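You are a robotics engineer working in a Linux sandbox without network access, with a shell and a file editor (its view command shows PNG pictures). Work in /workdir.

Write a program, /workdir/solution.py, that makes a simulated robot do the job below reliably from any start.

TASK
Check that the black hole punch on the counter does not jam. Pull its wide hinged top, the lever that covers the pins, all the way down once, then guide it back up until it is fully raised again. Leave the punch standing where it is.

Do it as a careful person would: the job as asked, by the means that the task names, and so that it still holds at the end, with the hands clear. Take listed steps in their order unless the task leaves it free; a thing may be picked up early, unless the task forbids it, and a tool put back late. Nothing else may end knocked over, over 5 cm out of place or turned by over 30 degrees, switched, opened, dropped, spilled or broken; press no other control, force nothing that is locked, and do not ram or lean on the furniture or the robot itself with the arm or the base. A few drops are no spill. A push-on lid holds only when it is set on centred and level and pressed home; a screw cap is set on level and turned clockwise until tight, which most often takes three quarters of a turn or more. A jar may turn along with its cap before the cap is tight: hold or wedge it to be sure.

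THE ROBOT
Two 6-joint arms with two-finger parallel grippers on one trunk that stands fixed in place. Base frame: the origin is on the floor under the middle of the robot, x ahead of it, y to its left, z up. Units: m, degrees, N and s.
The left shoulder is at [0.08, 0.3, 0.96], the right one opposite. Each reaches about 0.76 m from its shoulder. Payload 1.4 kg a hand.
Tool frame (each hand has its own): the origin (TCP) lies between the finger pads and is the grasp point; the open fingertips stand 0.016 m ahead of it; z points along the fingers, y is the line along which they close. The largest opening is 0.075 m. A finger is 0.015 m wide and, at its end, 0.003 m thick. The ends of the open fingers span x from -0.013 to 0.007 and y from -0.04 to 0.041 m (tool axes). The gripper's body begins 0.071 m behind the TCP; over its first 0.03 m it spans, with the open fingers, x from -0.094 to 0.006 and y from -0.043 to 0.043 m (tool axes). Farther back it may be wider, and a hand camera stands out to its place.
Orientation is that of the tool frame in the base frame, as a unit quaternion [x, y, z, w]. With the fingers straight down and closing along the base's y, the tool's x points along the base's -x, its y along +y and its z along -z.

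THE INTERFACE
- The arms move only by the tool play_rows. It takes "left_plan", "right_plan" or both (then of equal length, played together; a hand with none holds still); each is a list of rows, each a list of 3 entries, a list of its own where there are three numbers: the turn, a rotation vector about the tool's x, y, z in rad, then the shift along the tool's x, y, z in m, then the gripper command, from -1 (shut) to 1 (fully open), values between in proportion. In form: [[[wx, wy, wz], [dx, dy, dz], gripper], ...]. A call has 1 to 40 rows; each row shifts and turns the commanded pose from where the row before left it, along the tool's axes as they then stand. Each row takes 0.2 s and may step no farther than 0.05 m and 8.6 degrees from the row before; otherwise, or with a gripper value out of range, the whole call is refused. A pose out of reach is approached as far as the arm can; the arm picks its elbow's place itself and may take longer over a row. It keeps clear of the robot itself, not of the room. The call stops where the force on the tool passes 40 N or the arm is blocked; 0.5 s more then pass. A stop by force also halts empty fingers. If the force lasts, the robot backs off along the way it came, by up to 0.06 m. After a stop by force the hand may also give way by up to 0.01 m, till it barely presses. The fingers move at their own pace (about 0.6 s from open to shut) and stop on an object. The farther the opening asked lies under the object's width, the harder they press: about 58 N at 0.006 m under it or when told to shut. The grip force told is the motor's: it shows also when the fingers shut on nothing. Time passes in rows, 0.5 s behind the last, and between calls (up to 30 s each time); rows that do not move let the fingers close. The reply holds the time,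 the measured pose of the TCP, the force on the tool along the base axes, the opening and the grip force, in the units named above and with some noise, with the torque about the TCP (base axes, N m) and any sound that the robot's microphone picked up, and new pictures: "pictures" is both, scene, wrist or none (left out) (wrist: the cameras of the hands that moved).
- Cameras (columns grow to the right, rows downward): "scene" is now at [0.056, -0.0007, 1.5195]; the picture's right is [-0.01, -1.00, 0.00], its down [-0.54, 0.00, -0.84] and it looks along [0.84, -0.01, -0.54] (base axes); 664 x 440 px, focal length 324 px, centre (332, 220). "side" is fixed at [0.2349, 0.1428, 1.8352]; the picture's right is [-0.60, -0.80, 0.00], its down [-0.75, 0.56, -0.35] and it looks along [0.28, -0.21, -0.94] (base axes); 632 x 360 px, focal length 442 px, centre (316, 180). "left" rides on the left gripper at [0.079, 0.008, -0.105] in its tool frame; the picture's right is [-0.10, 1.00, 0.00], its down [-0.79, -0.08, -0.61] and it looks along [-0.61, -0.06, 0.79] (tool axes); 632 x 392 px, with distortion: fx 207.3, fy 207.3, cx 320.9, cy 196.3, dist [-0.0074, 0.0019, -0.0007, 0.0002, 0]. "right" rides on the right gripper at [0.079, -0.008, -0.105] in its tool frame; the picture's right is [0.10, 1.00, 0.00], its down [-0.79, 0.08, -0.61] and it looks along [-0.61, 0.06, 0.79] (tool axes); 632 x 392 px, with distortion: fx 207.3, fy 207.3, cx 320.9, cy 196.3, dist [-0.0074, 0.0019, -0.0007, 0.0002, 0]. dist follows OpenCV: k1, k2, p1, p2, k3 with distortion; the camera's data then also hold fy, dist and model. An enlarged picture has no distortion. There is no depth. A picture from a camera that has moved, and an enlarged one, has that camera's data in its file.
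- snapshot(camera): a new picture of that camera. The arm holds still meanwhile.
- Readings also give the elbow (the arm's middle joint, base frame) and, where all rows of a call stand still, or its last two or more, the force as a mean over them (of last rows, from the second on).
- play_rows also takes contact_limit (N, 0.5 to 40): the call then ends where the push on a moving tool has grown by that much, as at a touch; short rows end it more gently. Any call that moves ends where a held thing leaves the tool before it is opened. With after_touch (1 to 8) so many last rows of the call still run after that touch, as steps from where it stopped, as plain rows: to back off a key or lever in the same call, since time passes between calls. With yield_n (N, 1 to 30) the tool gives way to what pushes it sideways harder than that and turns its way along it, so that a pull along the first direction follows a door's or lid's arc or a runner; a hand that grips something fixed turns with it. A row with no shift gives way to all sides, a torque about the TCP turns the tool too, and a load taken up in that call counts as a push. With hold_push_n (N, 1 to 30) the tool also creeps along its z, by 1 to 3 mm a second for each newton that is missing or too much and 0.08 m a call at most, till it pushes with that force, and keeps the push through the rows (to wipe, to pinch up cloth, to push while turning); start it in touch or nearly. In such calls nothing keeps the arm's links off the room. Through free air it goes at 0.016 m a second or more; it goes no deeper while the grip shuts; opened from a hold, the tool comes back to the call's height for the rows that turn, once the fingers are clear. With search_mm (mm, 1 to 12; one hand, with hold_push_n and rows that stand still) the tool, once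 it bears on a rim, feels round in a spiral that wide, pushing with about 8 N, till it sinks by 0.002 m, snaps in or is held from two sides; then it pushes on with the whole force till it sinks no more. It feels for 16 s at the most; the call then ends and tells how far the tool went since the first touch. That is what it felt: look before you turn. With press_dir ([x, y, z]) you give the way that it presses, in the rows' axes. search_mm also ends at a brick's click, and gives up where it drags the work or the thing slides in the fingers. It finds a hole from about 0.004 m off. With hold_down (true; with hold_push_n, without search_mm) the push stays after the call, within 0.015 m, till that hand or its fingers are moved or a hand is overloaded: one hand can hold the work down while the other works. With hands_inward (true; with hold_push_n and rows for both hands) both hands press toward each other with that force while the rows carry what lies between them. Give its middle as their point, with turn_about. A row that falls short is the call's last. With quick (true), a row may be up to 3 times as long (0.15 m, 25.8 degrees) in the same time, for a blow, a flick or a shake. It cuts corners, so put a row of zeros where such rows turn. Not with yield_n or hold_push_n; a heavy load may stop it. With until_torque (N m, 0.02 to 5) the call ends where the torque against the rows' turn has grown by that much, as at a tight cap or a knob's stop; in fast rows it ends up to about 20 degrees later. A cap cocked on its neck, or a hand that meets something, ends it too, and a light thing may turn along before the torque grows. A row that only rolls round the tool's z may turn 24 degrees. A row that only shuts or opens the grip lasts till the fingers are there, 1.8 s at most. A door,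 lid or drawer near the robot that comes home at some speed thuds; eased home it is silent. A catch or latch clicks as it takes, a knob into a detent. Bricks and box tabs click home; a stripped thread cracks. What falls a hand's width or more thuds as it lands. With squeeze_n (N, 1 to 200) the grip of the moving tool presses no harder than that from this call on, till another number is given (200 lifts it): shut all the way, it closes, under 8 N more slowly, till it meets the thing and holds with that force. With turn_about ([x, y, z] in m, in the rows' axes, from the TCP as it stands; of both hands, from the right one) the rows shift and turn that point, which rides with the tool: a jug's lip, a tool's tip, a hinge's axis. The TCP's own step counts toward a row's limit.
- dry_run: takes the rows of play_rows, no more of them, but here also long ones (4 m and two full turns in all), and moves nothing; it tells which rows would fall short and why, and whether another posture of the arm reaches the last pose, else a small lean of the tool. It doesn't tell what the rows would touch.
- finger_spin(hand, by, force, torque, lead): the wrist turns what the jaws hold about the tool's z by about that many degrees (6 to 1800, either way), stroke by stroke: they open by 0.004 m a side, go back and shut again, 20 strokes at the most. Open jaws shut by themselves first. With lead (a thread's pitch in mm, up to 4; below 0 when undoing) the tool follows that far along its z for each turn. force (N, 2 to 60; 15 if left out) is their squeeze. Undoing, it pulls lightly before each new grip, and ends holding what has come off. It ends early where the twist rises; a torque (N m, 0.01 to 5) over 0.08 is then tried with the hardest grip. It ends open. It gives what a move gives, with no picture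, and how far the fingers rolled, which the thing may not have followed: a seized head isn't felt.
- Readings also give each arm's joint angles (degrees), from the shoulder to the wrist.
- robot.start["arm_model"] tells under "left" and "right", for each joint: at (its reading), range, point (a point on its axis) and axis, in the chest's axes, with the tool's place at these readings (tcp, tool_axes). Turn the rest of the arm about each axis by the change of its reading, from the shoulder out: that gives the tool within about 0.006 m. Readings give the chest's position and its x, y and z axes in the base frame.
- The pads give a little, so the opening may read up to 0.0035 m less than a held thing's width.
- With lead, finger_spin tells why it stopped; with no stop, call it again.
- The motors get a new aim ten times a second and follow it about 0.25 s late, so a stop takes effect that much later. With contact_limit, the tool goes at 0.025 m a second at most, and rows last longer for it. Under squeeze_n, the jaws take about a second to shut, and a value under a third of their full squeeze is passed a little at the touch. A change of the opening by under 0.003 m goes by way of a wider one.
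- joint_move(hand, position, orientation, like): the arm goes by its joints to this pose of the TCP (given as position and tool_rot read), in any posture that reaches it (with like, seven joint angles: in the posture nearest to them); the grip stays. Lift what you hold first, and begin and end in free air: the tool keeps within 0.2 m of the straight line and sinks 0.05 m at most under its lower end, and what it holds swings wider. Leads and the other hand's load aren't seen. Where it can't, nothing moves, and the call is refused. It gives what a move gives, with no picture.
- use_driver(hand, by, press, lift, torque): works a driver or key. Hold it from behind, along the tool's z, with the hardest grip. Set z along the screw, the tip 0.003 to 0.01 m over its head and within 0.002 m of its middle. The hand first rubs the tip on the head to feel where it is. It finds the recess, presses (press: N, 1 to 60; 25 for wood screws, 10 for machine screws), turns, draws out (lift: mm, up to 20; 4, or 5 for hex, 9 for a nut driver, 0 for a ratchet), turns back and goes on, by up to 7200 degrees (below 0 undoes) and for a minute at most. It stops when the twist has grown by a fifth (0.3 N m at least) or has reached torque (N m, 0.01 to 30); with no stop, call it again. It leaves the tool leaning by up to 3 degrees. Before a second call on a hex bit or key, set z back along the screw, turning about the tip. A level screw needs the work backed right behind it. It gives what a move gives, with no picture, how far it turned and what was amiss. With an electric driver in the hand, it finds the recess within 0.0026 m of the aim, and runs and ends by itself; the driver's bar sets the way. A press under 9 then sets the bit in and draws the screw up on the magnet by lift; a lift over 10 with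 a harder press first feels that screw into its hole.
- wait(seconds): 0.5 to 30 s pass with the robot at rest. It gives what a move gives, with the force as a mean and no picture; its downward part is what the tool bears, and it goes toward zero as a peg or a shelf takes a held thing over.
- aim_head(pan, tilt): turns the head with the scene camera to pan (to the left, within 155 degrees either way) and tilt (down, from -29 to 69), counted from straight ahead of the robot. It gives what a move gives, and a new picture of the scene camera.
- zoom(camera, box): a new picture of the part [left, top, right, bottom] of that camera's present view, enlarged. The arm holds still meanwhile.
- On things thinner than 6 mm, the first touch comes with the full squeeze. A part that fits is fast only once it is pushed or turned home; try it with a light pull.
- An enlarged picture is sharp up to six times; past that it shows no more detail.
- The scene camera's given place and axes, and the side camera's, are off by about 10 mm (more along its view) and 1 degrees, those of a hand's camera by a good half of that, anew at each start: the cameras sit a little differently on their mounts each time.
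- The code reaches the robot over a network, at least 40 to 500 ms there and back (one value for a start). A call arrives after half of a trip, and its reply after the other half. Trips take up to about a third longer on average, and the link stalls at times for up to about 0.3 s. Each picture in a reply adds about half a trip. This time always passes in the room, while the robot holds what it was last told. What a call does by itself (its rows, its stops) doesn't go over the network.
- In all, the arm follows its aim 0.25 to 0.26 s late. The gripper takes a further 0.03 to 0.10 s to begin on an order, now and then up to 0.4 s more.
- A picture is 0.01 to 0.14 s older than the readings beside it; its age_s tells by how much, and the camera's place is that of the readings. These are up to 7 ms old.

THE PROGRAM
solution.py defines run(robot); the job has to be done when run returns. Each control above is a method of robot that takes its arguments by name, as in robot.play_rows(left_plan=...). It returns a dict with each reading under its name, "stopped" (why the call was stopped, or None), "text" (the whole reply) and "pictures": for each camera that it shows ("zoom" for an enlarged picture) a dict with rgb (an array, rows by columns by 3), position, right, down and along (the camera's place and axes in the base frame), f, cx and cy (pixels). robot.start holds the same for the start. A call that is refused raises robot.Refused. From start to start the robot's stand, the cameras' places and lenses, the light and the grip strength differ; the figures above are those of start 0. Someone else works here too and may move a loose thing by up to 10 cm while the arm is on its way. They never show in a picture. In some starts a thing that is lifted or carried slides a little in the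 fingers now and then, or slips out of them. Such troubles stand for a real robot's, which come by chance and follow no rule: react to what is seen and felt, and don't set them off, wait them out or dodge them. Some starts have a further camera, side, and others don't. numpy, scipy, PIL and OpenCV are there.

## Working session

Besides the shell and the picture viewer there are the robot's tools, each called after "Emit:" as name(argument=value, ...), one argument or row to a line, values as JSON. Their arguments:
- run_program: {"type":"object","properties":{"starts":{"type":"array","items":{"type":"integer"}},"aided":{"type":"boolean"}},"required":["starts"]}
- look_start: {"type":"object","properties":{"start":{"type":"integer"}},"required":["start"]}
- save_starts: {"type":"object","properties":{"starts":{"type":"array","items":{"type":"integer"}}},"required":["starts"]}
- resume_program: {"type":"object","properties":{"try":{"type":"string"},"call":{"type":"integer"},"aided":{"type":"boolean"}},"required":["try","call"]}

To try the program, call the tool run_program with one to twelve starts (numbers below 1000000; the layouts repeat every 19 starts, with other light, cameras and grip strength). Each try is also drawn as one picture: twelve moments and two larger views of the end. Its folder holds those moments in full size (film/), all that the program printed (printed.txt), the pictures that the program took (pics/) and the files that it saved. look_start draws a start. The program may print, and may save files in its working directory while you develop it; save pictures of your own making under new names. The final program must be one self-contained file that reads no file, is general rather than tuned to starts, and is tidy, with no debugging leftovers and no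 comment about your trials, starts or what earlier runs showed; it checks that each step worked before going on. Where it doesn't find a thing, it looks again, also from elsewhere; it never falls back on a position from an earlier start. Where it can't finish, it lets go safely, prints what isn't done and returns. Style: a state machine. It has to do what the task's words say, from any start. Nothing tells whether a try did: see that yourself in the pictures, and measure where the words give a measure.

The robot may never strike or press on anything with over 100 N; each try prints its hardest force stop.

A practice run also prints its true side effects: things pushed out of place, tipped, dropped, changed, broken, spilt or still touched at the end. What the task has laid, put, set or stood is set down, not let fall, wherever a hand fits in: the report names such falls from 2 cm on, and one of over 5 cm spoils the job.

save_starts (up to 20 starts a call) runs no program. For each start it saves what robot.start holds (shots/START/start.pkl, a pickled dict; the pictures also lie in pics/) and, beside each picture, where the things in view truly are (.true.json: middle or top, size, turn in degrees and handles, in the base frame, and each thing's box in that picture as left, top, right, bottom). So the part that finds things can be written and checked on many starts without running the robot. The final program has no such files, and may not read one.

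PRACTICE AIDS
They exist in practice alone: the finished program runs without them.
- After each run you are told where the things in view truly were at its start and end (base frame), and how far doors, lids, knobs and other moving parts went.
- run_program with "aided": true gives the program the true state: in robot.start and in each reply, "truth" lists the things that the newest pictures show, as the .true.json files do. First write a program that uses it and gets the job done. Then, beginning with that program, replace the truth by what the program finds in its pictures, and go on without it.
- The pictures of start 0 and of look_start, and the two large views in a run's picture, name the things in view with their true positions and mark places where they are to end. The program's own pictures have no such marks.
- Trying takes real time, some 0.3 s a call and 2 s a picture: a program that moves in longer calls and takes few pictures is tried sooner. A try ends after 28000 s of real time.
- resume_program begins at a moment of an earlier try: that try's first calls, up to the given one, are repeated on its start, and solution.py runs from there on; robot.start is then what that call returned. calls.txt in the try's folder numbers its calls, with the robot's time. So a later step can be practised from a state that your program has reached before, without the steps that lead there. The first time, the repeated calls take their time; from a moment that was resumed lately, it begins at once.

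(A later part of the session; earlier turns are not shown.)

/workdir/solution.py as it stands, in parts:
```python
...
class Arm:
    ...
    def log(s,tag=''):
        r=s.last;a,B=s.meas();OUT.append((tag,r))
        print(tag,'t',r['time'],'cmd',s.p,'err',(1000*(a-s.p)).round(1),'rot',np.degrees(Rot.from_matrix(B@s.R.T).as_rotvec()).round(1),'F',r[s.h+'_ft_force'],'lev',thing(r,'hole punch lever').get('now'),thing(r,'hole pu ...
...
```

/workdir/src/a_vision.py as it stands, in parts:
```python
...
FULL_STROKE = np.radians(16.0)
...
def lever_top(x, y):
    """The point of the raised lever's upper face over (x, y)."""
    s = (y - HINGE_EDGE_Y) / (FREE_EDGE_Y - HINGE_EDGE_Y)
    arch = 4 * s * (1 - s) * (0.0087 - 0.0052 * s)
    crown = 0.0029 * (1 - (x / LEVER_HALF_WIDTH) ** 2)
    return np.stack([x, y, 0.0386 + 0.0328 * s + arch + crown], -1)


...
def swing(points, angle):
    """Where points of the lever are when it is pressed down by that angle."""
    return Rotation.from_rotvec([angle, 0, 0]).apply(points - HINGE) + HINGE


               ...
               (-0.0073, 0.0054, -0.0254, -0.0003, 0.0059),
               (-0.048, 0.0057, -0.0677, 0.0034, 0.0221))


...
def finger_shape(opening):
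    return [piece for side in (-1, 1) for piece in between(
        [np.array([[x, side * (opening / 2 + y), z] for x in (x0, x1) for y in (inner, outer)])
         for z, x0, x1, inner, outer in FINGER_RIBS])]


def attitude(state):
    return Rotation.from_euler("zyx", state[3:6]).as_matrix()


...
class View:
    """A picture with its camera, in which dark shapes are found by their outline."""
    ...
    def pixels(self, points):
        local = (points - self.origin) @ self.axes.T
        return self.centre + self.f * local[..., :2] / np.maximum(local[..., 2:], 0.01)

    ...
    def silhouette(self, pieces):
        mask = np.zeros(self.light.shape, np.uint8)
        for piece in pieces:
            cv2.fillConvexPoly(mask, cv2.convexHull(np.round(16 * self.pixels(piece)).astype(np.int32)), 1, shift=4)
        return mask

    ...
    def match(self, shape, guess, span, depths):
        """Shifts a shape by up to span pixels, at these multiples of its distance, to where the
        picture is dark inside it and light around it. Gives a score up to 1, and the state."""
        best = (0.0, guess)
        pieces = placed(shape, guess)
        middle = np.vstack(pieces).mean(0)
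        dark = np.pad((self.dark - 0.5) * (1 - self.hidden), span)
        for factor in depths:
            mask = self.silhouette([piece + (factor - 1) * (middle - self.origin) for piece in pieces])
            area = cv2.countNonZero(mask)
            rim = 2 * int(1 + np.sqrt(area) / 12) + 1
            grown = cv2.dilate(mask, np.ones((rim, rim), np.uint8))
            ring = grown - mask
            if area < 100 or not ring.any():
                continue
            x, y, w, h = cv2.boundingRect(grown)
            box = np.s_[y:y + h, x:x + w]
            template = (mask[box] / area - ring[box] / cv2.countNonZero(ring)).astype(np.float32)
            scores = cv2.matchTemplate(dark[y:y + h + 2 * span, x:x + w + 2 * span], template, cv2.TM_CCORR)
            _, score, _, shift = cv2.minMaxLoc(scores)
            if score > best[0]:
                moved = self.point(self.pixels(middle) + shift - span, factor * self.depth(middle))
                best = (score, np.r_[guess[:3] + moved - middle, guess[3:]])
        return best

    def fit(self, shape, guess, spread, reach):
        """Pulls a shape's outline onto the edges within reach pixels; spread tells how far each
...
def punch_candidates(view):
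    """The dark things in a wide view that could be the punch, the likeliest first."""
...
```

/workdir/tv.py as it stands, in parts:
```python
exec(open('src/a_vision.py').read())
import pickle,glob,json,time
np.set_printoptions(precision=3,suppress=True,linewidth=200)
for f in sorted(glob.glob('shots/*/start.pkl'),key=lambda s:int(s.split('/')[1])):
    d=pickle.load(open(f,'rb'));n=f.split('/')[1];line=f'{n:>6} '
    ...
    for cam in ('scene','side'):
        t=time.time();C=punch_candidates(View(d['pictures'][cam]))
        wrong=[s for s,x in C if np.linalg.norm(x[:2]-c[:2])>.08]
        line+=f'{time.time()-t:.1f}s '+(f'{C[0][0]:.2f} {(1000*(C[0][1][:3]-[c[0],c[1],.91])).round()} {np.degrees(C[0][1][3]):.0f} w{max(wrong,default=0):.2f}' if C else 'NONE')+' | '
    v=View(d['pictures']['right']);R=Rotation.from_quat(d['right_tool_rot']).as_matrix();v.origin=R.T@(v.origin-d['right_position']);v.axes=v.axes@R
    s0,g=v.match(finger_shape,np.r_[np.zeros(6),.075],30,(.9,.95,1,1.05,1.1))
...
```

```bash
cd /workdir && cat >> src/a_vision.py <<'EOF'


def finger_offset(view, tcp, axes, opening):
    """How far the fingers appear from where the hand camera's stated place puts them, in the
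    tool's axes; None if the picture doesn't show them well."""
    view.origin, view.axes = (view.origin - tcp) @ axes, view.axes @ axes
    state = np.r_[np.zeros(6), opening]
    for span in (32, 4):
        view.hidden[:] = 0
        view.hidden[int(view.pixels(state[:3] + FINGER_WAIST)[1]):] = 1
        _, state = view.match(finger_shape, state, span, 1 + np.linspace(-1, 1, 7) * span / 300)
        share, state = view.fit(finger_shape, state, [0.01, 0.01, 0.01, 0.008, 0.008, 0.008, 1e-4], 5)
    return state[:3] + attitude(state) @ FINGER_END - FINGER_END if share > 0.7 else None
EOF
python3 - <<'EOF'
s=open('/workdir/src/a_vision.py').read()
s=s.replace("""               (-0.048, 0.0057, -0.0677, 0.0034, 0.0221))
""","""               (-0.056, 0.0057, -0.076, 0.0041, 0.0253))
FINGER_END = np.array([0.0, 0.0, 0.016])
FINGER_WAIST = np.array([0.006, 0.0, -0.034])
""")
s=s.replace("""            area = cv2.countNonZero(mask)
            rim = 2 * int(1 + np.sqrt(area) / 12) + 1
            grown = cv2.dilate(mask, np.ones((rim, rim), np.uint8))
""","""            mask &= 1 - self.hidden
            area = cv2.countNonZero(mask)
            rim = 2 * int(1 + np.sqrt(area) / 12) + 1
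            grown = cv2.dilate(mask, np.ones((rim, rim), np.uint8)) & (1 - self.hidden)
""")
open('/workdir/src/a_vision.py','w').write(s)
EOF
cat > tv2.py <<'EOF'
exec(open('src/a_vision.py').read().replace("    return state[:3] + attitude(state) @ FINGER_END","    print(round(share,2),np.degrees(state[3:6]).round(1),end=' ')\n    return state[:3] + attitude(state) @ FINGER_END"))
import pickle,glob,json,time
np.set_printoptions(precision=4,suppress=True,linewidth=200)
for f in sorted(glob.glob('shots/*/start.pkl'),key=lambda s:int(s.split('/')[1])):
    d=pickle.load(open(f,'rb'));n=f.split('/')[1];print(n,end=' ')
    for h in ('right','left'):
        print(finger_offset(View(d['pictures'][h]),np.array(d[h+'_position']),Rotation.from_quat(d[h+'_tool_rot']).as_matrix(),d[h+'_width']),end=' | ')
    print()
EOF
python3 tv2.py
```

```text
0 1.0 [ 0.1  0.1 -0. ] [-0.0042  0.0051  0.0005] | 1.0 [-0.3  0.2  0.4] [ 0.0056  0.0021 -0.004 ] | 
1 1.0 [-0.  -0.3 -0.3] [-0.0034 -0.0029 -0.0093] | 1.0 [-0.1 -0.4  0.2] [ 0.0028 -0.0015 -0.0066] | 
2 1.0 [-0.2 -0.2 -0. ] [-0.0033  0.0018  0.0049] | 1.0 [ 0.5  0.6 -0.4] [-0.0021 -0.0005  0.0029] | 
3 0.98 [-0.  -0.  -0.2] [-0.0043 -0.0046  0.0064] | 0.97 [-0.2  0.7  0.2] [ 0.008  -0.0012 -0.0072] | 
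4 1.0 [ 0.2  0.4 -0.1] [ 0.0008 -0.003   0.0056] | 0.99 [ 0.2 -0.2  0. ] [ 0.0001  0.0026 -0.0049] | 
5 1.0 [-0.2  0.   0. ] [-0.0004  0.0014  0.0025] | 1.0 [ 0.3  0.1 -0.2] [ 0.0018  0.0013 -0.0035] | 
6 1.0 [-0.   0.8 -0.3] [ 0.0126 -0.0025 -0.0091] | 1.0 [ 0.3  0.1 -0.4] [0.0041 0.0015 0.0026] | 
7 1.0 [ 0.1  0.3 -0. ] [0.0076 0.0019 0.0081] | 1.0 [ 0.3  0.3 -0.6] [-0.0003  0.0053 -0.0042] | 
8 1.0 [-0.4  0.4  0.5] [-0.0025 -0.0047  0.006 ] | 1.0 [ 0.2  0.4 -0. ] [ 0.0045 -0.001  -0.0161] | 
9 1.0 [-0.1  0.4  0.4] [ 0.0032 -0.0002  0.0029] | 1.0 [ 0.   0.3 -0.1] [ 0.006  -0.0001 -0.0058] | 
10 1.0 [-0.2  0.1  0.3] [-0.0018  0.0026 -0.0103] | 1.0 [ 0.3  0.  -0. ] [ 0.0044 -0.0028 -0.0062] | 
11 1.0 [-0.2  0.4  0.1] [ 0.0049  0.0019 -0.0061] | 1.0 [ 0.1 -0.   0.2] [ 0.0068  0.001  -0.0104] | 
12 1.0 [ 0.1  0.1 -0.2] [-0.0046 -0.0032  0.0072] | 1.0 [-0.2 -0.1  0.4] [ 0.0066  0.0002 -0.0062] | 
13 1.0 [-0.2 -0.1  0.2] [-0.0071 -0.0017  0.0074] | 1.0 [ 0.3  0.2 -0.6] [-0.005   0.0022  0.0045] | 
14 0.99 [-0.1  0.2  0. ] [-0.0008 -0.0049  0.0038] | 1.0 [-0.5  0.3  0.7] [ 0.0084  0.0021 -0.0063] | 
15 1.0 [-0.5 -0.   0.4] [ 0.0006  0.0007 -0.0015] | 1.0 [-0.   0.5 -0.2] [0.0012 0.0025 0.    ] | 
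16 1.0 [ 0.1  0.7 -0.2] [-0.001  -0.0031 -0.0019] | 1.0 [0.4 0.3 0.1] [ 0.0057  0.0001 -0.0084] | 
17 1.0 [-0.4  0.3  0.4] [-0.0064  0.0017  0.0031] | 1.0 [ 0.6 -0.1 -0.3] [ 0.0059  0.0004 -0.0042] | 
18 0.99 [ 0.1  0.2 -0.3] [-0.0096 -0.0019  0.0077] | 1.0 [ 0.1  0.4 -0.1] [0.0015 0.0009 0.0009] | 
19 0.99 [ 0.1  0.3 -0.1] [-0.0069  0.0032  0.0084] | 1.0 [ 0.1 -0.1 -0.1] [-0.0044  0.0039 -0.0016] | 
20 1.0 [-0.2  0.3  0.2] [-0.0082 -0.0082  0.0092] | 1.0 [ 0.3  0.5 -0. ] [ 0.0067  0.0009 -0.0107] | 
21 0.99 [ 0.2  0.1 -0.3] [-0.0035  0.0049 -0.0081] | 1.0 [ 0.2  0.2 -0.3] [0.0007 0.0053 0.0029] | 
38 1.0 [0.1 0.5 0.1] [ 0.0095  0.0026 -0.0078] | 1.0 [-0.2  0.1  0.8] [ 0.0028  0.0004 -0.0045] | 
39 1.0 [ 0.2  0.6 -0.2] [ 0.0074 -0.0013 -0.0053] | 1.0 [-0.1  0.3  0.3] [ 0.003  -0.0027 -0.0031] | 
40 1.0 [0.1 0.8 0. ] [ 0.0121  0.0013 -0.0046] | 1.0 [ 0.2  0.4 -0.1] [ 0.0111 -0.002  -0.0128] | 
57 1.0 [ 0.   0.  -0.1] [-0.0051 -0.0032  0.0022] | 0.99 [0.2 0.2 0. ] [-0.0048  0.      0.0115] | 
58 1.0 [-0.4 -0.1  0.4] [ 0.0034  0.003  -0.0054] | 1.0 [ 0.2  0.4 -0.1] [ 0.0092 -0.0038 -0.0069] | 
59 1.0 [-0.4  0.4  0.7] [ 0.0038 -0.0028 -0.0042] | 1.0 [ 0.  -0.1  0.4] [ 0.0003 -0.003  -0.0077] | 
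76 1.0 [-0.2  0.1  0.4] [ 0.0013  0.0006 -0.0065] | 1.0 [ 0.5  0.8 -0.2] [ 0.0115 -0.003  -0.0121] | 
77 1.0 [-0.1  0.1  0.2] [ 0.0031 -0.0053  0.0043] | 1.0 [0.2 0.2 0.1] [ 0.0049 -0.0062  0.001 ] | 
78 1.0 [ 0.3  0.1 -0.6] [-0.0045  0.0001  0.0096] | 1.0 [ 0.   0.3 -0.1] [ 0.0071 -0.0029 -0.017 ] | 
1900 1.0 [-0.2  0.1  0.2] [ 0.0036  0.0011 -0.0045] | 0.99 [-0.1 -0.1  0.2] [-0.0015 -0.0008  0.0014] | 
1901 1.0 [-0.1  0.3 -0.1] [ 0.002   0.0021 -0.0048] | 1.0 [ 0.1  0.4 -0.1] [ 0.0011  0.0025 -0.0003] | 
1902 1.0 [-0.1 -0.2  0.2] [ 0.0067  0.0011 -0.001 ] | 1.0 [-0.1  0.4  0.2] [ 0.0045 -0.0007 -0.0124] | 
190000 1.0 [ 0.3  0.2 -0.2] [ 0.0024  0.0025 -0.0033] | 0.98 [-0.4 -0.2  0.5] [-0.0038 -0.0041 -0.0012] | 
190001 1.0 [ 0.2 -0.1 -0.3] [ 0.0046  0.0021 -0.0062] | 1.0 [-0.3  0.5  0.5] [ 0.0004 -0.0016  0.0018] | 
190002 1.0 [-0.1  0.1  0. ] [-0.0065  0.0007  0.0085] | 1.0 [-0.   0.4 -0.1] [0.0022 0.0019 0.0011] | 
950000 1.0 [ 0.3  0.2 -0.4] [-0.0013 -0.0017 -0.0031] | 1.0 [-0.   0.   0.2] [-0.0008 -0.005  -0.0016] | 
950001 1.0 [ 0.2  0.7 -0.3] [ 0.0039 -0.0035 -0.0036] | 0.99 [ 0.2  0.4 -0.1] [ 0.0036  0.0028 -0.0081] | 
```

```bash
cd /workdir && cat > src/b_arm.py <<'EOF'


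# ---------------------------------------------------------------- moving

STIFFNESS = np.array([80.0, 80.0, 80.0, 10.0, 10.0, 10.0])  # N m per radian of lag, shoulder to wrist


class Arm:
    """One arm, moved in joint space. Rows are relative, so it keeps track of its own command."""

    def __init__(self, robot, hand):
        self.robot, self.hand, self.reply = robot, hand, robot.start
        model = robot.start["arm_model"][hand]
        chest, chest_axes = np.array(robot.start["chest position"]), np.array(robot.start["chest axes"])
        self.real = [i for i, axis in enumerate(model["axis"]) if any(axis)]
        self.home = np.radians(model["at"])[self.real]
        self.limits = np.radians(model["range"])[self.real]
        self.pivots = np.array(model["point"])[self.real] @ chest_axes + chest
        self.spindles = np.array(model["axis"])[self.real] @ chest_axes
        self.home_tcp = np.array(model["tcp"]) @ chest_axes + chest
        self.home_axes = Rotation.from_matrix((np.array(model["tool_axes"]) @ chest_axes).T).as_matrix()
        self.command = self.home.copy()
        self.grip = 1.0

    def chain(self, joints):
        """The TCP, the tool's axes (as columns), and a point and the direction of each joint's axis."""
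        turn, shift, pivots, spindles = np.eye(3), np.zeros(3), [], []
        steps = Rotation.from_rotvec(self.spindles * (joints - self.home)[:, None]).as_matrix()
        for pivot, spindle, step in zip(self.pivots, self.spindles, steps):
            pivots.append(turn @ pivot + shift)
            spindles.append(turn @ spindle)
            shift = shift + turn @ (pivot - step @ pivot)
            turn = turn @ step
        return turn @ self.home_tcp + shift, turn @ self.home_axes, np.array(pivots), np.array(spindles)

    def tip_at(self, joints):
        tcp, axes = self.chain(joints)[:2]
        return tcp + axes @ TIP

    @property
    def joints(self):
        return np.radians(self.reply[self.hand + "_joint angles"])[self.real]

    @property
    def pose(self):
        return (np.array(self.reply[self.hand + "_position"]),
                Rotation.from_quat(self.reply[self.hand + "_tool_rot"]).as_matrix())

    @property
    def tip(self):
        tcp, axes = self.pose
        return tcp + axes @ TIP

    def posture(self, tip):
        def joints(x):
            return np.array([x[0], x[1], ELBOW, x[2], J6, J7])
        best = least_squares(lambda x: self.tip_at(joints(x)) - tip, np.radians([20, 55, 35]))
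        assert best.cost < 1e-8
        return joints(best.x)

    def follow(self, postures, **options):
        rows = []
        tcp, axes = self.chain(self.command)[:2]
        for joints in postures:
            next_tcp, next_axes = self.chain(joints)[:2]
            rows.append([Rotation.from_matrix(axes.T @ next_axes).as_rotvec().tolist(),
                         ((next_tcp - tcp) @ axes).tolist(), self.grip])
            tcp, axes = next_tcp, next_axes
        self.reply = self.robot.play_rows(**{self.hand + "_plan": rows}, **options)
        self.command = postures[-1]
        return self.reply

    def glide(self, goal, rows, rest=2, **options):
        shares = np.append(0.5 - 0.5 * np.cos(np.linspace(0, np.pi, rows + 1)[1:]), np.ones(rest))
        return self.follow([self.command + share * (goal - self.command) for share in shares], **options)
EOF
cat > exp2.py <<'EOF'
import pickle,sys
np.set_printoptions(precision=1,suppress=True,linewidth=200)
OUT=[]
def thing(r,n):
    l=[o for o in r.get('truth',[]) if o['name']==n]
    return l[0] if l else {}
G=np.mgrid[-15:15.1:.1,-15:15.1:.1].reshape(2,-1).T;G=G[np.argsort(np.linalg.norm(G,axis=1))]
def run(robot):
    global TIP,ELBOW,J6,J7
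    so=sys.stdout;sys.stdout=open('log.txt','w')
    try:
        V=dict(w=0,tip=[0,0,.016],e=40,j6=90,j7=90,spot=(-.04,-.037),lim=.9,mu=1.,Fs=(2,5,7,9,11,12,13,14,15,10,5,0));V.update(VAR.get(robot.start['head pan, tilt'][0],{}));print(V)
        TIP=np.array(V['tip']);ELBOW,J6,J7=np.radians([V['e'],V['j6'],V['j7']])
        go(robot,V)
    finally:
        pickle.dump(OUT,open('out.pkl','wb'));sys.stdout.close();sys.stdout=so
def go(robot,V):
    s=robot.start;a=Arm(robot,'right')
    off=finger_offset(View(s['pictures']['right']),*a.pose,s['right_width'])
    punch=punch_candidates(View(s['pictures']['scene']))[0][1]
    Y=attitude(np.r_[punch[:4],0,0])
    spot=lever_top(*np.array(V['spot']))
    a.grip=V['w']/.0375-1
    up=np.radians([0,13,88,48,90,30]);a.glide(up,14)
    p,R=a.chain(up)[:2];a.reply=robot.joint_move(hand='right',position=p.tolist(),orientation=Rotation.from_matrix(R).as_quat().tolist())
    st=[punch.copy()]
    def look(tag,first=False,free=False):
        r=a.reply;OUT.append((tag,r));v=View(r['pictures']['right']);p,R=a.pose;v.origin=v.origin-R@off
        v.hidden=cv2.dilate(v.silhouette([x@R.T+p for x in finger_shape(r['right_width'])]),np.ones((7,7),np.uint8))
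        v.hidden[int(v.pixels(p+R@[.006,0,-.05])[1]):]=1
        g=st[0].copy()
        if free is not False: g[6]=free
        m,g=v.match(punch_shape,g,*((70,(.8,.9,1,1.1,1.2)) if first else (20,(.95,1,1.05))))
        sh,st[0]=v.fit(punch_shape,g,[.02,.02,.02,.06,.06,.06,.1 if free is not False else 1e-3],10)
        r['fit']=(off,st[0])
        tip=(a.tip-st[0][:3])@attitude(st[0]);on=swing(tip,-st[0][6])
        print(f'{tag:5} m{m:.2f} s{sh:.2f} lev {thing(r,"hole punch lever").get("now")} seen {np.degrees(st[0][6]):.1f} P',1000*(st[0][:3]-punch[:3]),np.degrees(st[0][3:6]),'on',1000*(on-spot),'h',round(1000*(on[2]-lever_top(on[0],on[1])[2]),1),'dq',np.degrees(a.command-a.joints),thing(r,'hole punch').get('centre',[0])[:2],'THUD' if 'thud' in r['text'] else '','REACH' if 'out of reach' in r['text'] else '',r['stopped'] or '')
        return tip
    aim=punch[:3]+Y@spot+[-.02,-.01,.07]
    a.glide(a.posture(aim),16,pictures='wrist');tip=look('over',True)
    for h in (.03,.015,.015):
        aim=aim+Y@(spot+[0,0,h]-tip)*(1 if h>.02 else .8)
        a.glide(a.posture(aim),6,pictures='wrist');tip=look('near')
    h=a.tip_at(a.joints)+Y@(spot-tip)
    def cmd(F,tip):
        q=a.posture(tip);_,_,P,A=a.chain(q);J=np.cross(A,tip-P)
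        Fs=np.c_[G,-F*np.ones(len(G))];Fv=Fs[(np.abs(Fs@J[3:].T)<=V['lim']).all(1).argmax()]
        n=np.linalg.norm(Fv[:2])
        if n>V['mu']*F: Fv[:2]*=V['mu']*F/n
        return q+J@Fv/STIFFNESS,Fv
    for i in range(2):
        a.glide(cmd(2,h)[0],6,pictures='wrist');look('touch',free=0);h[2]=a.tip_at(a.joints)[2]
    print(np.degrees(a.joints))
    for F in V['Fs'][1:]:
        f=np.clip((F-2)/10,0,1)
        qc,Fv=cmd(F,h+Y@(swing(spot,f*FULL_STROKE)-spot))
        r=a.glide(qc,5,pictures='wrist');look(f'F{F} {np.linalg.norm(Fv[:2]):.1f}',free=0 if r['stopped'] else f*FULL_STROKE*.9)
        if r['stopped']: a.command=a.joints;break
    a.glide(a.posture(h+[-0.01,0,0.06]),8,pictures='wrist');look('up',free=0)
EOF
python3 - <<'EOF'
import pickle
exec(open('/workdir/src/a_vision.py').read()+open('/workdir/src/b_arm.py').read())
for n in (1,4,7,10,13,16,20,39,58,77,1901): print(n,pickle.load(open(f'/workdir/shots/{n}/start.pkl','rb'))['head pan, tilt'])
o=pickle.load(open('/workdir/runs/013_start2/out.pkl','rb'));print([ (t,r['right_joint angles']) for t,r in o if t in('up','v3')])
class R: start=pickle.load(open('/workdir/shots/1/start.pkl','rb'))
a=Arm(R,'right');TIP=FINGER_END
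up=np.radians([0,13,88,48,90,30])
for s in np.linspace(0,1,6): print(a.tip_at(a.home+s*(up-a.home)).round(3))
EOF
```

```text
1 [19.5, 42.8]
4 [-9.7, 38.5]
7 [5.2, 35.6]
10 [6.1, 26.1]
13 [4.1, 40.6]
16 [10.2, 31.0]
20 [20.1, 39.5]
39 [-17.7, 47.8]
58 [-3.0, 31.4]
77 [4.6, 51.2]
1901 [17.8, 47.9]
[('up', [-4.7, -8.5, 0.0, 102.3, 46.5, 86.8, 26.0]), ('v3', [18.8, 37.7, 0.0, 51.2, 41.5, 85.1, 86.1])]
[ 0.399 -0.301  0.869]
[ 0.42  -0.296  0.887]
[ 0.44  -0.291  0.909]
[ 0.458 -0.287  0.933]
[ 0.475 -0.282  0.96 ]
[ 0.491 -0.278  0.99 ]
```

```bash
cd /workdir && sed -i 's/up=np.radians(\[0,13,88,48,90,30\])/up=np.radians([0,-8,102,46,90,30])/' exp2.py && cat > var.py <<'EOF'
VAR={19.5:{},-9.7:dict(w=.04,tip=[0,.02,.016],spot=(-.042,-.037)),5.2:dict(j7=50,tip=[.004,0,.016]),6.1:dict(e=30)}
EOF
cat src/a_vision.py src/b_arm.py exp2.py var.py > solution.py
```

```text
(no output)
```

Emit:
run_program(
  starts=[1,4,7,10],
  aided=true,
)

```text
start 1: the program ran to its end; ended at 44 s after 16 calls; force stops 0; side effects: none; picture: runs/014_start1/film.png
truly, at the start (base frame, m): hole punch lever middle [0.72, 0.02, 0.968], turned to -0.0 degrees (shut 0.0, open 16.0); kitchen scale tare button middle [0.672, -0.275, 0.929], slid to -0.0 (shut 0.0, open 0.002); marker pen middle [0.698, 0.38, 0.919], turned -20.0 degrees; button middle [0.698, -0.5, 0.912], turned 0.0 degrees; kitchen scale middle [0.758, -0.22, 0.919], turned -90.0 degrees; hole punch middle [0.72, 0.03, 0.929], turned 0.0 degrees; wire handle middle [0.82, 0.228, 0.935], turned to 0.0 degrees (shut 0.0, open 155.0); clip jaw middle [0.834, 0.246, 0.935], turned to -0.0 degrees (shut 0.0, open 38.0)
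truly, at the end (base frame, m): hole punch lever middle [0.72, 0.02, 0.968], turned to -0.0 degrees (shut 0.0, open 16.0); hole punch middle [0.72, 0.03, 0.929], turned 0.0 degrees; kitchen scale middle [0.758, -0.22, 0.919], turned -90.0 degrees; kitchen scale tare button middle [0.672, -0.275, 0.929], slid to -0.0 (shut 0.0, open 0.002); wire handle middle [0.82, 0.228, 0.935], turned to 0.0 degrees (shut 0.0, open 155.0); marker pen middle [0.698, 0.38, 0.919], turned -20.0 degrees; wire handle middle [0.855, 0.222, 0.935], turned to 0.0 degrees (shut 0.0, open 155.0); binder clip middle [0.841, 0.244, 0.935], turned 80.0 degrees; clip jaw middle [0.834, 0.246, 0.935], turned to -0.0 degrees (shut 0.0, open 38.0); box lid middle [0.998, 0.1, 1.007], turned -85.0 degrees; gift box middle [0.998, 0.1, 0.958], turned -85.0 degrees; lid middle [1.048, -0.22, 0.998], turned -90.0 degrees; button tin middle [1.048, -0.22, 0.952], turned -90.0 degrees
truly, parts that move: hole punch lever turns from 0 (shut) to 16 (open) degrees: -0 at the start, -0 to 13.1 on the way, -0 at the end; kitchen scale tare button slides from 0 (shut) to 2 (open) mm: -0 at the start, -0 to -0 on the way, -0 at the end; wire handle turns from 0 (shut) to 155 (open) degrees: 0 at the start, 0 to 0 on the way, 0 at the end; clip jaw turns from 0 (shut) to 38 (open) degrees: -0 at the start, -0 to -0 on the way, -0 at the end; wire handle turns from 0 (shut) to 155 (open) degrees: 0 at the start, 0 to 0 on the way, 0 at the end; wire handle turns from 0 (shut) to 155 (open) degrees: 0 at the start, 0 to 0 on the way, 0 at the end

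start 4: the program ran to its end; ended at 35 s after 13 calls; force stops 0; side effects: none; picture: runs/014_start4/film.png
truly, at the start (base frame, m): hole punch lever middle [0.72, 0.02, 0.968], turned to -0.0 degrees (shut 0.0, open 16.0); kitchen scale tare button middle [0.672, -0.275, 0.929], slid to -0.0 (shut 0.0, open 0.002); marker pen middle [0.698, 0.38, 0.919], turned -20.0 degrees; button middle [0.698, -0.5, 0.912], turned 0.0 degrees; kitchen scale middle [0.758, -0.22, 0.919], turned -90.0 degrees; hole punch middle [0.72, 0.03, 0.929], turned 0.0 degrees; wire handle middle [0.82, 0.228, 0.935], turned to 0.0 degrees (shut 0.0, open 155.0); clip jaw middle [0.834, 0.246, 0.935], turned to -0.0 degrees (shut 0.0, open 38.0)
truly, at the end (base frame, m): hole punch lever middle [0.72, 0.02, 0.968], turned to -0.0 degrees (shut 0.0, open 16.0); hole punch middle [0.72, 0.03, 0.929], turned 0.0 degrees; kitchen scale middle [0.758, -0.22, 0.919], turned -90.0 degrees; kitchen scale tare button middle [0.672, -0.275, 0.929], slid to -0.0 (shut 0.0, open 0.002); wire handle middle [0.82, 0.228, 0.935], turned to 0.0 degrees (shut 0.0, open 155.0); marker pen middle [0.698, 0.38, 0.919], turned -20.0 degrees; wire handle middle [0.855, 0.222, 0.935], turned to 0.0 degrees (shut 0.0, open 155.0); binder clip middle [0.841, 0.244, 0.935], turned 80.0 degrees; clip jaw middle [0.834, 0.246, 0.935], turned to -0.0 degrees (shut 0.0, open 38.0); box lid middle [0.998, 0.1, 1.007], turned -85.0 degrees; gift box middle [0.998, 0.1, 0.958], turned -85.0 degrees; lid middle [1.048, -0.22, 0.998], turned -90.0 degrees
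truly, parts that move: hole punch lever turns from 0 (shut) to 16 (open) degrees: -0 at the start, -0 to 7.5 on the way, -0 at the end; kitchen scale tare button slides from 0 (shut) to 2 (open) mm: -0 at the start, -0 to -0 on the way, -0 at the end; wire handle turns from 0 (shut) to 155 (open) degrees: 0 at the start, 0 to 0 on the way, 0 at the end; clip jaw turns from 0 (shut) to 38 (open) degrees: -0 at the start, -0 to -0 on the way, -0 at the end; wire handle turns from 0 (shut) to 155 (open) degrees: 0 at the start, 0 to 0 on the way, 0 at the end; wire handle turns from 0 (shut) to 155 (open) degrees: 0 at the start, 0 to 0 on the way, 0 at the end

start 7: the program ran to its end; ended at 37 s after 13 calls; force stops 0; side effects: none; picture: runs/014_start7/film.png
truly, at the start (base frame, m): hole punch lever middle [0.72, 0.02, 0.968], turned to -0.0 degrees (shut 0.0, open 16.0); kitchen scale tare button middle [0.672, -0.275, 0.929], slid to -0.0 (shut 0.0, open 0.002); marker pen middle [0.698, 0.38, 0.919], turned -20.0 degrees; button middle [0.698, -0.5, 0.912], turned 0.0 degrees; kitchen scale middle [0.758, -0.22, 0.919], turned -90.0 degrees; hole punch middle [0.72, 0.03, 0.929], turned 0.0 degrees; wire handle middle [0.82, 0.228, 0.935], turned to 0.0 degrees (shut 0.0, open 155.0); clip jaw middle [0.834, 0.246, 0.935], turned to -0.0 degrees (shut 0.0, open 38.0)
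truly, at the end (base frame, m): hole punch lever middle [0.72, 0.02, 0.968], turned to -0.0 degrees (shut 0.0, open 16.0); hole punch middle [0.72, 0.03, 0.929], turned 0.0 degrees; kitchen scale middle [0.758, -0.22, 0.919], turned -90.0 degrees; kitchen scale tare button middle [0.672, -0.275, 0.929], slid to -0.0 (shut 0.0, open 0.002); wire handle middle [0.82, 0.228, 0.935], turned to 0.0 degrees (shut 0.0, open 155.0); marker pen middle [0.698, 0.38, 0.919], turned -20.0 degrees; wire handle middle [0.855, 0.222, 0.935], turned to 0.0 degrees (shut 0.0, open 155.0); binder clip middle [0.841, 0.244, 0.935], turned 80.0 degrees; clip jaw middle [0.834, 0.246, 0.935], turned to -0.0 degrees (shut 0.0, open 38.0); box lid middle [0.998, 0.1, 1.007], turned -85.0 degrees; gift box middle [0.998, 0.1, 0.958], turned -85.0 degrees; lid middle [1.048, -0.22, 0.998], turned -90.0 degrees; button tin middle [1.048, -0.22, 0.952], turned -90.0 degrees
truly, parts that move: hole punch lever turns from 0 (shut) to 16 (open) degrees: -0 at the start, -0 to 7.3 on the way, -0 at the end; kitchen scale tare button slides from 0 (shut) to 2 (open) mm: -0 at the start, -0 to -0 on the way, -0 at the end; wire handle turns from 0 (shut) to 155 (open) degrees: 0 at the start, 0 to 0 on the way, 0 at the end; clip jaw turns from 0 (shut) to 38 (open) degrees: -0 at the start, -0 to -0 on the way, -0 at the end; wire handle turns from 0 (shut) to 155 (open) degrees: 0 at the start, 0 to 0 on the way, 0 at the end; wire handle turns from 0 (shut) to 155 (open) degrees: 0 at the start, 0 to 0 on the way, 0 at the end

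start 10: the program ran to its end; ended at 32 s after 12 calls; force stops 0; side effects: none; picture: runs/014_start10/film.png
truly, at the start (base frame, m): hole punch lever middle [0.72, 0.02, 0.968], turned to -0.0 degrees (shut 0.0, open 16.0); kitchen scale tare button middle [0.672, -0.275, 0.929], slid to -0.0 (shut 0.0, open 0.002); marker pen middle [0.698, 0.38, 0.919], turned -20.0 degrees; button middle [0.698, -0.5, 0.912], turned 0.0 degrees; kitchen scale middle [0.758, -0.22, 0.919], turned -90.0 degrees; hole punch middle [0.72, 0.03, 0.929], turned 0.0 degrees; wire handle middle [0.82, 0.228, 0.935], turned to 0.0 degrees (shut 0.0, open 155.0); clip jaw middle [0.834, 0.246, 0.935], turned to -0.0 degrees (shut 0.0, open 38.0)
truly, at the end (base frame, m): hole punch lever middle [0.721, 0.02, 0.968], turned to -0.0 degrees (shut 0.0, open 16.0); hole punch middle [0.72, 0.031, 0.929], turned 0.0 degrees; kitchen scale middle [0.758, -0.22, 0.919], turned -90.0 degrees; kitchen scale tare button middle [0.672, -0.275, 0.929], slid to -0.0 (shut 0.0, open 0.002); wire handle middle [0.82, 0.228, 0.935], turned to 0.0 degrees (shut 0.0, open 155.0); marker pen middle [0.698, 0.38, 0.919], turned -20.0 degrees; wire handle middle [0.855, 0.222, 0.935], turned to 0.0 degrees (shut 0.0, open 155.0); binder clip middle [0.841, 0.244, 0.935], turned 80.0 degrees; clip jaw middle [0.834, 0.246, 0.935], turned to -0.0 degrees (shut 0.0, open 38.0); box lid middle [0.998, 0.1, 1.007], turned -85.0 degrees; gift box middle [0.998, 0.1, 0.958], turned -85.0 degrees; lid middle [1.048, -0.22, 0.998], turned -90.0 degrees
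truly, parts that move: hole punch lever turns from 0 (shut) to 16 (open) degrees: -0 at the start, -0 to 6.2 on the way, -0 at the end; kitchen scale tare button slides from 0 (shut) to 2 (open) mm: -0 at the start, -0 to -0 on the way, -0 at the end; wire handle turns from 0 (shut) to 155 (open) degrees: 0 at the start, 0 to 0 on the way, 0 at the end; clip jaw turns from 0 (shut) to 38 (open) degrees: -0 at the start, -0 to -0 on the way, -0 at the end; wire handle turns from 0 (shut) to 155 (open) degrees: 0 at the start, 0 to 0 on the way, 0 at the end; wire handle turns from 0 (shut) to 155 (open) degrees: 0 at the start, 0 to 0 on the way, 0 at the end
```

```bash
cd /workdir && for n in 1 4 7 10; do cat runs/014_start$n/log.txt | sed -E 's/ +/ /g; s/\[ /[/g'; done
```

```text
{'w': 0, 'tip': [0, 0, 0.016], 'e': 40, 'j6': 90, 'j7': 90, 'spot': (-0.04, -0.037), 'lim': 0.9, 'mu': 1.0, 'Fs': (2, 5, 7, 9, 11, 12, 13, 14, 15, 10, 5, 0)}
over m0.87 s1.00 lev -0.0 seen 0.0 P [1.8 1.8 27.9] [0.3 -4.6 0.8] on [-11.4 -11.8 54.6] h 52.6 dq [0.1 0.4 0.5 -0.3 -0.1 0.3] [0.72, 0.03] 
near m0.91 s0.99 lev -0.0 seen 0.0 P [-0.7 1.5 27.2] [0.2 -4.8 0.8] on [-0.2 -0.6 24.7] h 24.6 dq [0.2 0.3 0. -0.3 -0.1 0.1] [0.72, 0.03] 
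near m0.94 s0.99 lev -0.0 seen 0.0 P [-1. 1.2 27.4] [0.2 -4.9 0.8] on [-0.1 1.3 19. ] h 19.3 dq [0.1 0.7 -0.7 0.5 -0.1 0.1] [0.72, 0.03] 
near m0.94 s0.99 lev -0.0 seen 0.0 P [-1.4 0.8 27. ] [0.2 -4.9 0.8] on [-1. 0.7 15.9] h 16.1 dq [0. 1. -1.2 0.6 0. 0.1] [0.72, 0.03] 
touch m0.94 s0.98 lev -0.0 seen 0.1 P [-1.4 -0.4 25. ] [-0.1 -4.8 0.4] on [-1.9 -0.3 7.3] h 7.4 dq [0. 2. -0.3 2.8 0.2 -0.3] [0.72, 0.03] 
touch m0.94 s0.92 lev -0.0 seen 0.3 P [-1.2 -0.5 25.7] [-0.2 -4.8 0.1] on [-2.7 -0.8 7.4] h 7.4 dq [0. 1.1 0.9 1.5 0.3 -0.3] [0.72, 0.03] 
[22. 54. 39.8 33.4 90. 89.9]
F5 0.8 m0.94 s0.94 lev 5.0 seen 5.9 P [-2. -1.7 24.8] [-0.9 -4.5 -0.8] on [-1.3 2.5 5.5] h 6.2 dq [-0.1 2.8 0.1 6.4 0.9 -0.9] [0.72, 0.03] 
F7 3.3 m0.95 s0.94 lev 6.2 seen 7.1 P [-1.6 -3.1 22.9] [-1. -4.4 -0.9] on [-0.7 3.6 5.2] h 6.2 dq [-0.3 3.1 1.8 5.8 2. -0.8] [0.72, 0.03] 
F9 5.6 m0.94 s0.95 lev 8.1 seen 8.9 P [-1.7 -2.7 21.6] [-1. -4.4 -0.9] on [1.8 4.9 4.6] h 5.6 dq [-0.5 3.9 2.2 6.8 2.2 -1.1] [0.72, 0.03] 
F11 8.0 m0.93 s0.93 lev 11.2 seen 11.8 P [-2.8 -3. 20. ] [-1. -4.1 -0.9] on [7.6 8. 3.3] h 4.7 dq [-0.4 4.1 2.7 8.9 2.7 -1.1] [0.72, 0.03] 
F12 9.1 m0.92 s0.92 lev 10.7 seen 11.3 P [-3.4 -3.2 18.9] [-1. -3.9 -0.9] on [8.9 8.7 3.3] h 4.9 dq [-0.7 4.9 2.2 9.8 3. -1.4] [0.72, 0.03] 
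F13 10.3 m0.94 s0.94 lev 13.1 seen 13.6 P [-3.3 -3.5 18.9] [-0.8 -3.9 -0.8] on [11.4 9.3 2.6] h 4.1 dq [-0.6 4.9 2.4 10.6 3.1 -1.3] [0.72, 0.03] 
F14 11.5 m0.93 s0.98 lev -0.0 seen -0.2 P [-2.9 -4.6 21.9] [-0.2 -4.1 0.5] on [17.7 11.9 9.4] h 11.2 dq [-0.9 6.1 3. 13.7 4.7 -2.1] [0.72, 0.03] stopped in row 7 (right hand): the arm was blocked (hand on something outside); the commanded pose is now the measured one
up m0.93 s0.99 lev -0.0 seen -0.2 P [1.6 0. 29. ] [0.4 -4.9 0.9] on [-11.3 -2.8 29.8] h 30.1 dq [0.1 -3.7 3.1 -4.4 -0.6 -0.1] [0.72, 0.03] 
{'w': 0.04, 'tip': [0, 0.02, 0.016], 'e': 40, 'j6': 90, 'j7': 90, 'spot': (-0.042, -0.037), 'lim': 0.9, 'mu': 1.0, 'Fs': (2, 5, 7, 9, 11, 12, 13, 14, 15, 10, 5, 0)}
over m0.91 s0.99 lev -0.0 seen 0.1 P [7. 2. 7.7] [-1.5 -0.4 0.8] on [-25.4 -16.4 68.2] h 66.7 dq [0.4 1.1 -1.2 0.4 0.2 0.6] [0.72, 0.03] 
near m0.91 s1.00 lev -0.0 seen 0.1 P [5.8 2.8 8.3] [-1.5 -0.4 0.9] on [-0.6 0.9 30.5] h 30.8 dq [0.2 1.1 -0.8 -0.3 0. 0.1] [0.72, 0.03] 
near m0.91 s1.00 lev -0.0 seen 0.1 P [5.9 2.3 8.1] [-1.4 -0.3 1.1] on [0.5 2.2 22.3] h 22.8 dq [0.1 1.2 -0.7 0.3 -0.1 0.1] [0.72, 0.03] 
near m0.90 s1.00 lev -0.0 seen 0.1 P [6.3 1.2 8.2] [-1.4 -0.4 1.1] on [0.5 2.4 15.5] h 16.1 dq [0.1 1. -0.5 0.4 -0.1 0.1] [0.72, 0.03] 
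touch m0.88 s0.97 lev -0.0 seen -0.2 P [6.9 -1.2 6.7] [-1.4 -0.3 1.1] on [-1.8 2.3 4.6] h 5.4 dq [-0.1 1.5 0.3 2.3 0.4 -0.3] [0.72, 0.03] 
touch m0.89 s0.97 lev -0.0 seen -0.2 P [6.5 -0.8 6.7] [-1.3 -0.3 1.2] on [-2.6 2.1 4.7] h 5.4 dq [-0.1 1.1 0.8 1.4 0.4 -0.3] [0.72, 0.03] 
[21.7 55.2 39.8 38.4 89.9 89.9]
F5 0.6 m0.87 s0.95 lev 4.3 seen 4.1 P [6.5 -1.9 4.9] [-1.6 -0.2 0.8] on [-2.1 3.4 3.7] h 4.7 dq [-0.3 2.6 1.1 5.2 1. -0.6] [0.72, 0.03] 
F7 3.0 m0.88 s0.96 lev 6.4 seen 6.1 P [6.7 -2.2 4.3] [-1.6 -0.2 0.7] on [0.1 5.4 2.8] h 4.1 dq [-0.4 3.3 1.3 6.4 1.5 -0.9] [0.72, 0.03] 
F9 5.2 m0.87 s0.99 lev 7.5 seen 7.3 P [6.5 -3. 3.3] [-1.8 -0.1 0.4] on [2.8 6.4 2.1] h 3.4 dq [-0.6 4.2 1.6 7.4 2.4 -0.9] [0.72, 0.03] 
F11 7.4 m0.89 s0.97 lev -0.0 seen -0.1 P [6.6 -1. 7. ] [-1.5 -0.2 1.1] on [14.8 7.4 6.2] h 7.0 dq [-0.7 5.1 2.4 12.4 3.6 -1.4] [0.72, 0.03] stopped in row 7 (right hand): the arm was blocked (hand on something outside); the commanded pose is now the measured one
up m0.91 s1.00 lev -0.0 seen -0.2 P [7.1 1.8 9.1] [-1.4 -0.5 0.9] on [-10.4 -6.4 30.7] h 30.1 dq [0.1 -3.2 2.5 -4. -0.7 -0.1] [0.72, 0.03] 
{'w': 0, 'tip': [0.004, 0, 0.016], 'e': 40, 'j6': 90, 'j7': 50, 'spot': (-0.04, -0.037), 'lim': 0.9, 'mu': 1.0, 'Fs': (2, 5, 7, 9, 11, 12, 13, 14, 15, 10, 5, 0)}
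over m0.80 s0.83 lev -0.0 seen -0.0 P [-7.1 3. 36.4] [0.5 -2. 1.9] on [-10.1 -12.8 40.7] h 38.3 dq [0.2 0.8 -0.8 -0. -0.1 0.2] [0.72, 0.03] 
near m0.88 s0.81 lev -0.0 seen -0.0 P [-8.4 3. 36.2] [0.5 -1.7 1.5] on [1.5 -0.9 28.6] h 28.3 dq [0.3 0.8 -0.8 0.3 -0.1 0. ] [0.72, 0.03] 
near m0.88 s0.82 lev -0.0 seen -0.0 P [-8.4 2.8 36.4] [0.5 -1.7 1.5] on [0.6 1.2 23.2] h 23.5 dq [0.2 0.9 -0.5 0.5 -0.1 -0.1] [0.72, 0.03] 
near m0.88 s0.78 lev -0.0 seen -0.0 P [-8.3 2.6 36.6] [0.4 -1.9 1.5] on [0.1 0.9 13.8] h 14.0 dq [0.1 0.6 -0.1 0.1 -0.1 -0.1] [0.72, 0.03] 
touch m0.89 s0.78 lev 0.2 seen 0.0 P [-7.8 0.7 35. ] [0.4 -1.9 1.6] on [-1. 1.4 4.8] h 5.2 dq [0. 1.3 0.4 2.5 0.2 -0.5] [0.72, 0.03] 
touch m0.88 s0.77 lev 0.4 seen 0.2 P [-7.8 1. 35.4] [0.4 -1.9 1.6] on [-0.7 1.8 4.7] h 5.2 dq [0. 0.9 0.5 2.5 0.2 -0.5] [0.72, 0.03] 
[22.4 54.7 40.1 26.2 90. 50.1]
F5 0.7 m0.88 s0.78 lev 4.0 seen 3.9 P [-7.6 -1.2 33.6] [0.3 -1.7 1.5] on [-1.6 4.5 3.4] h 4.6 dq [-0.1 2.9 0.3 6.3 0.7 -0.8] [0.72, 0.03] 
F7 3.0 m0.87 s0.78 lev 4.8 seen 4.5 P [-7.2 -2. 32.3] [0.2 -1.6 1.4] on [-1. 6.3 3. ] h 4.6 dq [-0.3 3.4 1.7 6.3 1.4 -1.1] [0.72, 0.03] 
F9 5.3 m0.87 s0.77 lev 7.3 seen 7.2 P [-7.3 -2.5 31.6] [0.1 -1.6 1.3] on [3.9 9.4 2.4] h 4.4 dq [-0.5 3.9 1.7 8.4 2. -1.3] [0.72, 0.03] 
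F11 7.6 m0.87 s0.76 lev -0.0 seen -0.1 P [-8.5 -2.6 33.5] [0.2 -1.5 1.2] on [11.1 12.6 7.1] h 9.5 dq [-0.7 5.1 2.7 11.4 3.3 -2.1] [0.72, 0.03] stopped in row 7 (right hand): the arm was blocked (hand on something outside); the commanded pose is now the measured one
up m0.87 s0.85 lev -0.0 seen -0.1 P [-6. 1.7 37.7] [0.5 -1.9 1.7] on [-11.2 -1.9 36.1] h 36.7 dq [0.1 -3.1 3.1 -3.8 -0.5 0.4] [0.72, 0.03] 
{'w': 0, 'tip': [0, 0, 0.016], 'e': 30, 'j6': 90, 'j7': 90, 'spot': (-0.04, -0.037), 'lim': 0.9, 'mu': 1.0, 'Fs': (2, 5, 7, 9, 11, 12, 13, 14, 15, 10, 5, 0)}
over m0.91 s1.00 lev -0.0 seen -0.0 P [-4.1 -0.7 -28.3] [-0.4 3.7 -0.6] on [-28.1 -15. 97.9] h 97.0 dq [0.1 1.5 -1.9 0.6 0. 0.4] [0.72, 0.03] 
near m0.93 s0.99 lev -0.0 seen -0.0 P [0.4 0.7 -25.6] [-0.4 3.4 -0.7] on [1.2 1.5 33.1] h 33.4 dq [0. 0.1 1.5 -1.3 -0.1 0.1] [0.72, 0.03] 
near m0.94 s0.97 lev -0.0 seen -0.0 P [1. -0.4 -25.5] [-0.7 3.4 -1. ] on [2.4 1.1 15.9] h 16.0 dq [0.1 1.1 -1.4 1.1 0. 0.1] [0.72, 0.03] 
near m0.93 s0.98 lev -0.0 seen -0.0 P [1.1 -0.5 -25.3] [-0.8 3.3 -1.1] on [0.4 0.3 12.1] h 12.1 dq [0. 0.6 -1. 0.8 0. 0.1] [0.72, 0.03] 
touch m0.92 s0.97 lev 0.2 seen 0.4 P [1. -1.2 -26.1] [-0.8 3.3 -1.5] on [1.2 0.6 6.3] h 6.3 dq [-0. 1.3 0.9 2.2 0.1 -0.2] [0.72, 0.03] 
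touch m0.93 s0.98 lev 0.3 seen 0.5 P [1.8 -1. -26.1] [-0.8 3.3 -1.4] on [1.7 1.3 6.4] h 6.6 dq [-0. 0.5 1.1 2.5 0.2 -0.4] [0.72, 0.03] 
[21.1 62. 29.5 38.4 90.1 90. ]
F5 0.4 m0.92 s0.98 lev 3.6 seen 3.6 P [1.6 -3.5 -27.9] [-0.7 3.5 -1.5] on [-0. 4.1 5. ] h 6.0 dq [-0.2 2.6 1. 5.7 1. -0.7] [0.72, 0.03] 
F7 2.6 m0.93 s0.98 lev 6.2 seen 6.1 P [2. -4.1 -28.6] [-0.8 3.6 -1.5] on [1. 6.3 4.1] h 5.6 dq [-0.4 3.5 1.3 6.6 1.5 -0.8] [0.72, 0.03] 
F9 4.8 m0.92 s0.95 lev 0.2 seen 0.5 P [3.1 -2.2 -25.2] [-1. 3.3 -1.8] on [8.9 7.4 4.7] h 5.9 dq [-0.6 3.7 2.9 9.8 2.7 -1.4] [0.72, 0.031] stopped in row 7 (right hand): the arm was blocked (hand on something outside); the commanded pose is now the measured one
up m0.92 s1.00 lev -0.0 seen -0.2 P [0.3 0.2 -25.9] [0. 3.4 -0.6] on [-14.3 -3.2 47.5] h 48.1 dq [0.1 -3. 4.5 -4.7 -0.5 0. ] [0.72, 0.031] 
```

```bash
cd /workdir && python3 - <<'EOF'
s=open('exp2.py').read()
s=s.replace("""    print(np.degrees(a.joints))
""","""    print(np.degrees(a.joints),'tilt',np.degrees(st[0][3:6]),'dz',1000*(st[0][2]-.91))
    if 'w2' in V:
        global TIP
        a.grip=V['w2']/.0375-1;TIP=np.array([0,V['w2']/2,.016])
        a.glide(cmd(2,h)[0],5,pictures='wrist');look('close',free=0)
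        for i in range(2):
            a.glide(cmd(2,a.tip_at(a.joints)*[1,0,0]+h*[0,1,1]+[.008,0,0])[0],5,pictures='wrist');look('seat',free=0)
        h[0]=a.tip_at(a.joints)[0]
""")
s=s.replace("""        if n>V['mu']*F""","""        if 'w2' in V and F>2: Fv[1]=-V['fy']*F
        if n>V['mu']*F""")
s=s.replace("""    a.glide(a.posture(h+[-0.01,0,0.06]),8,pictures='wrist');look('up',free=0)""","""    a.glide(a.posture(h+[-0.04,-.015,0.035]),8,pictures='wrist');look('up',free=0)""")
s=s.replace("""        print(f'{tag:5} m{m:.2f} s{sh:.2f} lev""","""        if tag not in ('over','near'): print(f'{tag:5} s{sh:.2f} lev""").replace("""} P',1000*(st[0][:3]-punch[:3]),np.degrees(st[0][3:6]),'on'""","""}','on'""").replace("r['stopped'] or '')","'STOP' if r['stopped'] else '',r['right_width'])")
open('exp2.py','w').write(s)
EOF
cat > var.py <<'EOF'
S=dict(w=.04,tip=[0,.02,.016],spot=(-.040,-.036),w2=.02,fy=.1,lim=.8)
VAR={-9.7:S,6.1:dict(S,w2=.016)}
EOF
cat src/a_vision.py src/b_arm.py exp2.py var.py > solution.py
cat > lg.sh <<'EOF'
for d in runs/$1_start*; do echo $d; cat $d/log.txt | sed -E 's/ +/ /g; s/\[ /[/g' | grep -v '^{'; done
EOF
```

```text
(no output)
```

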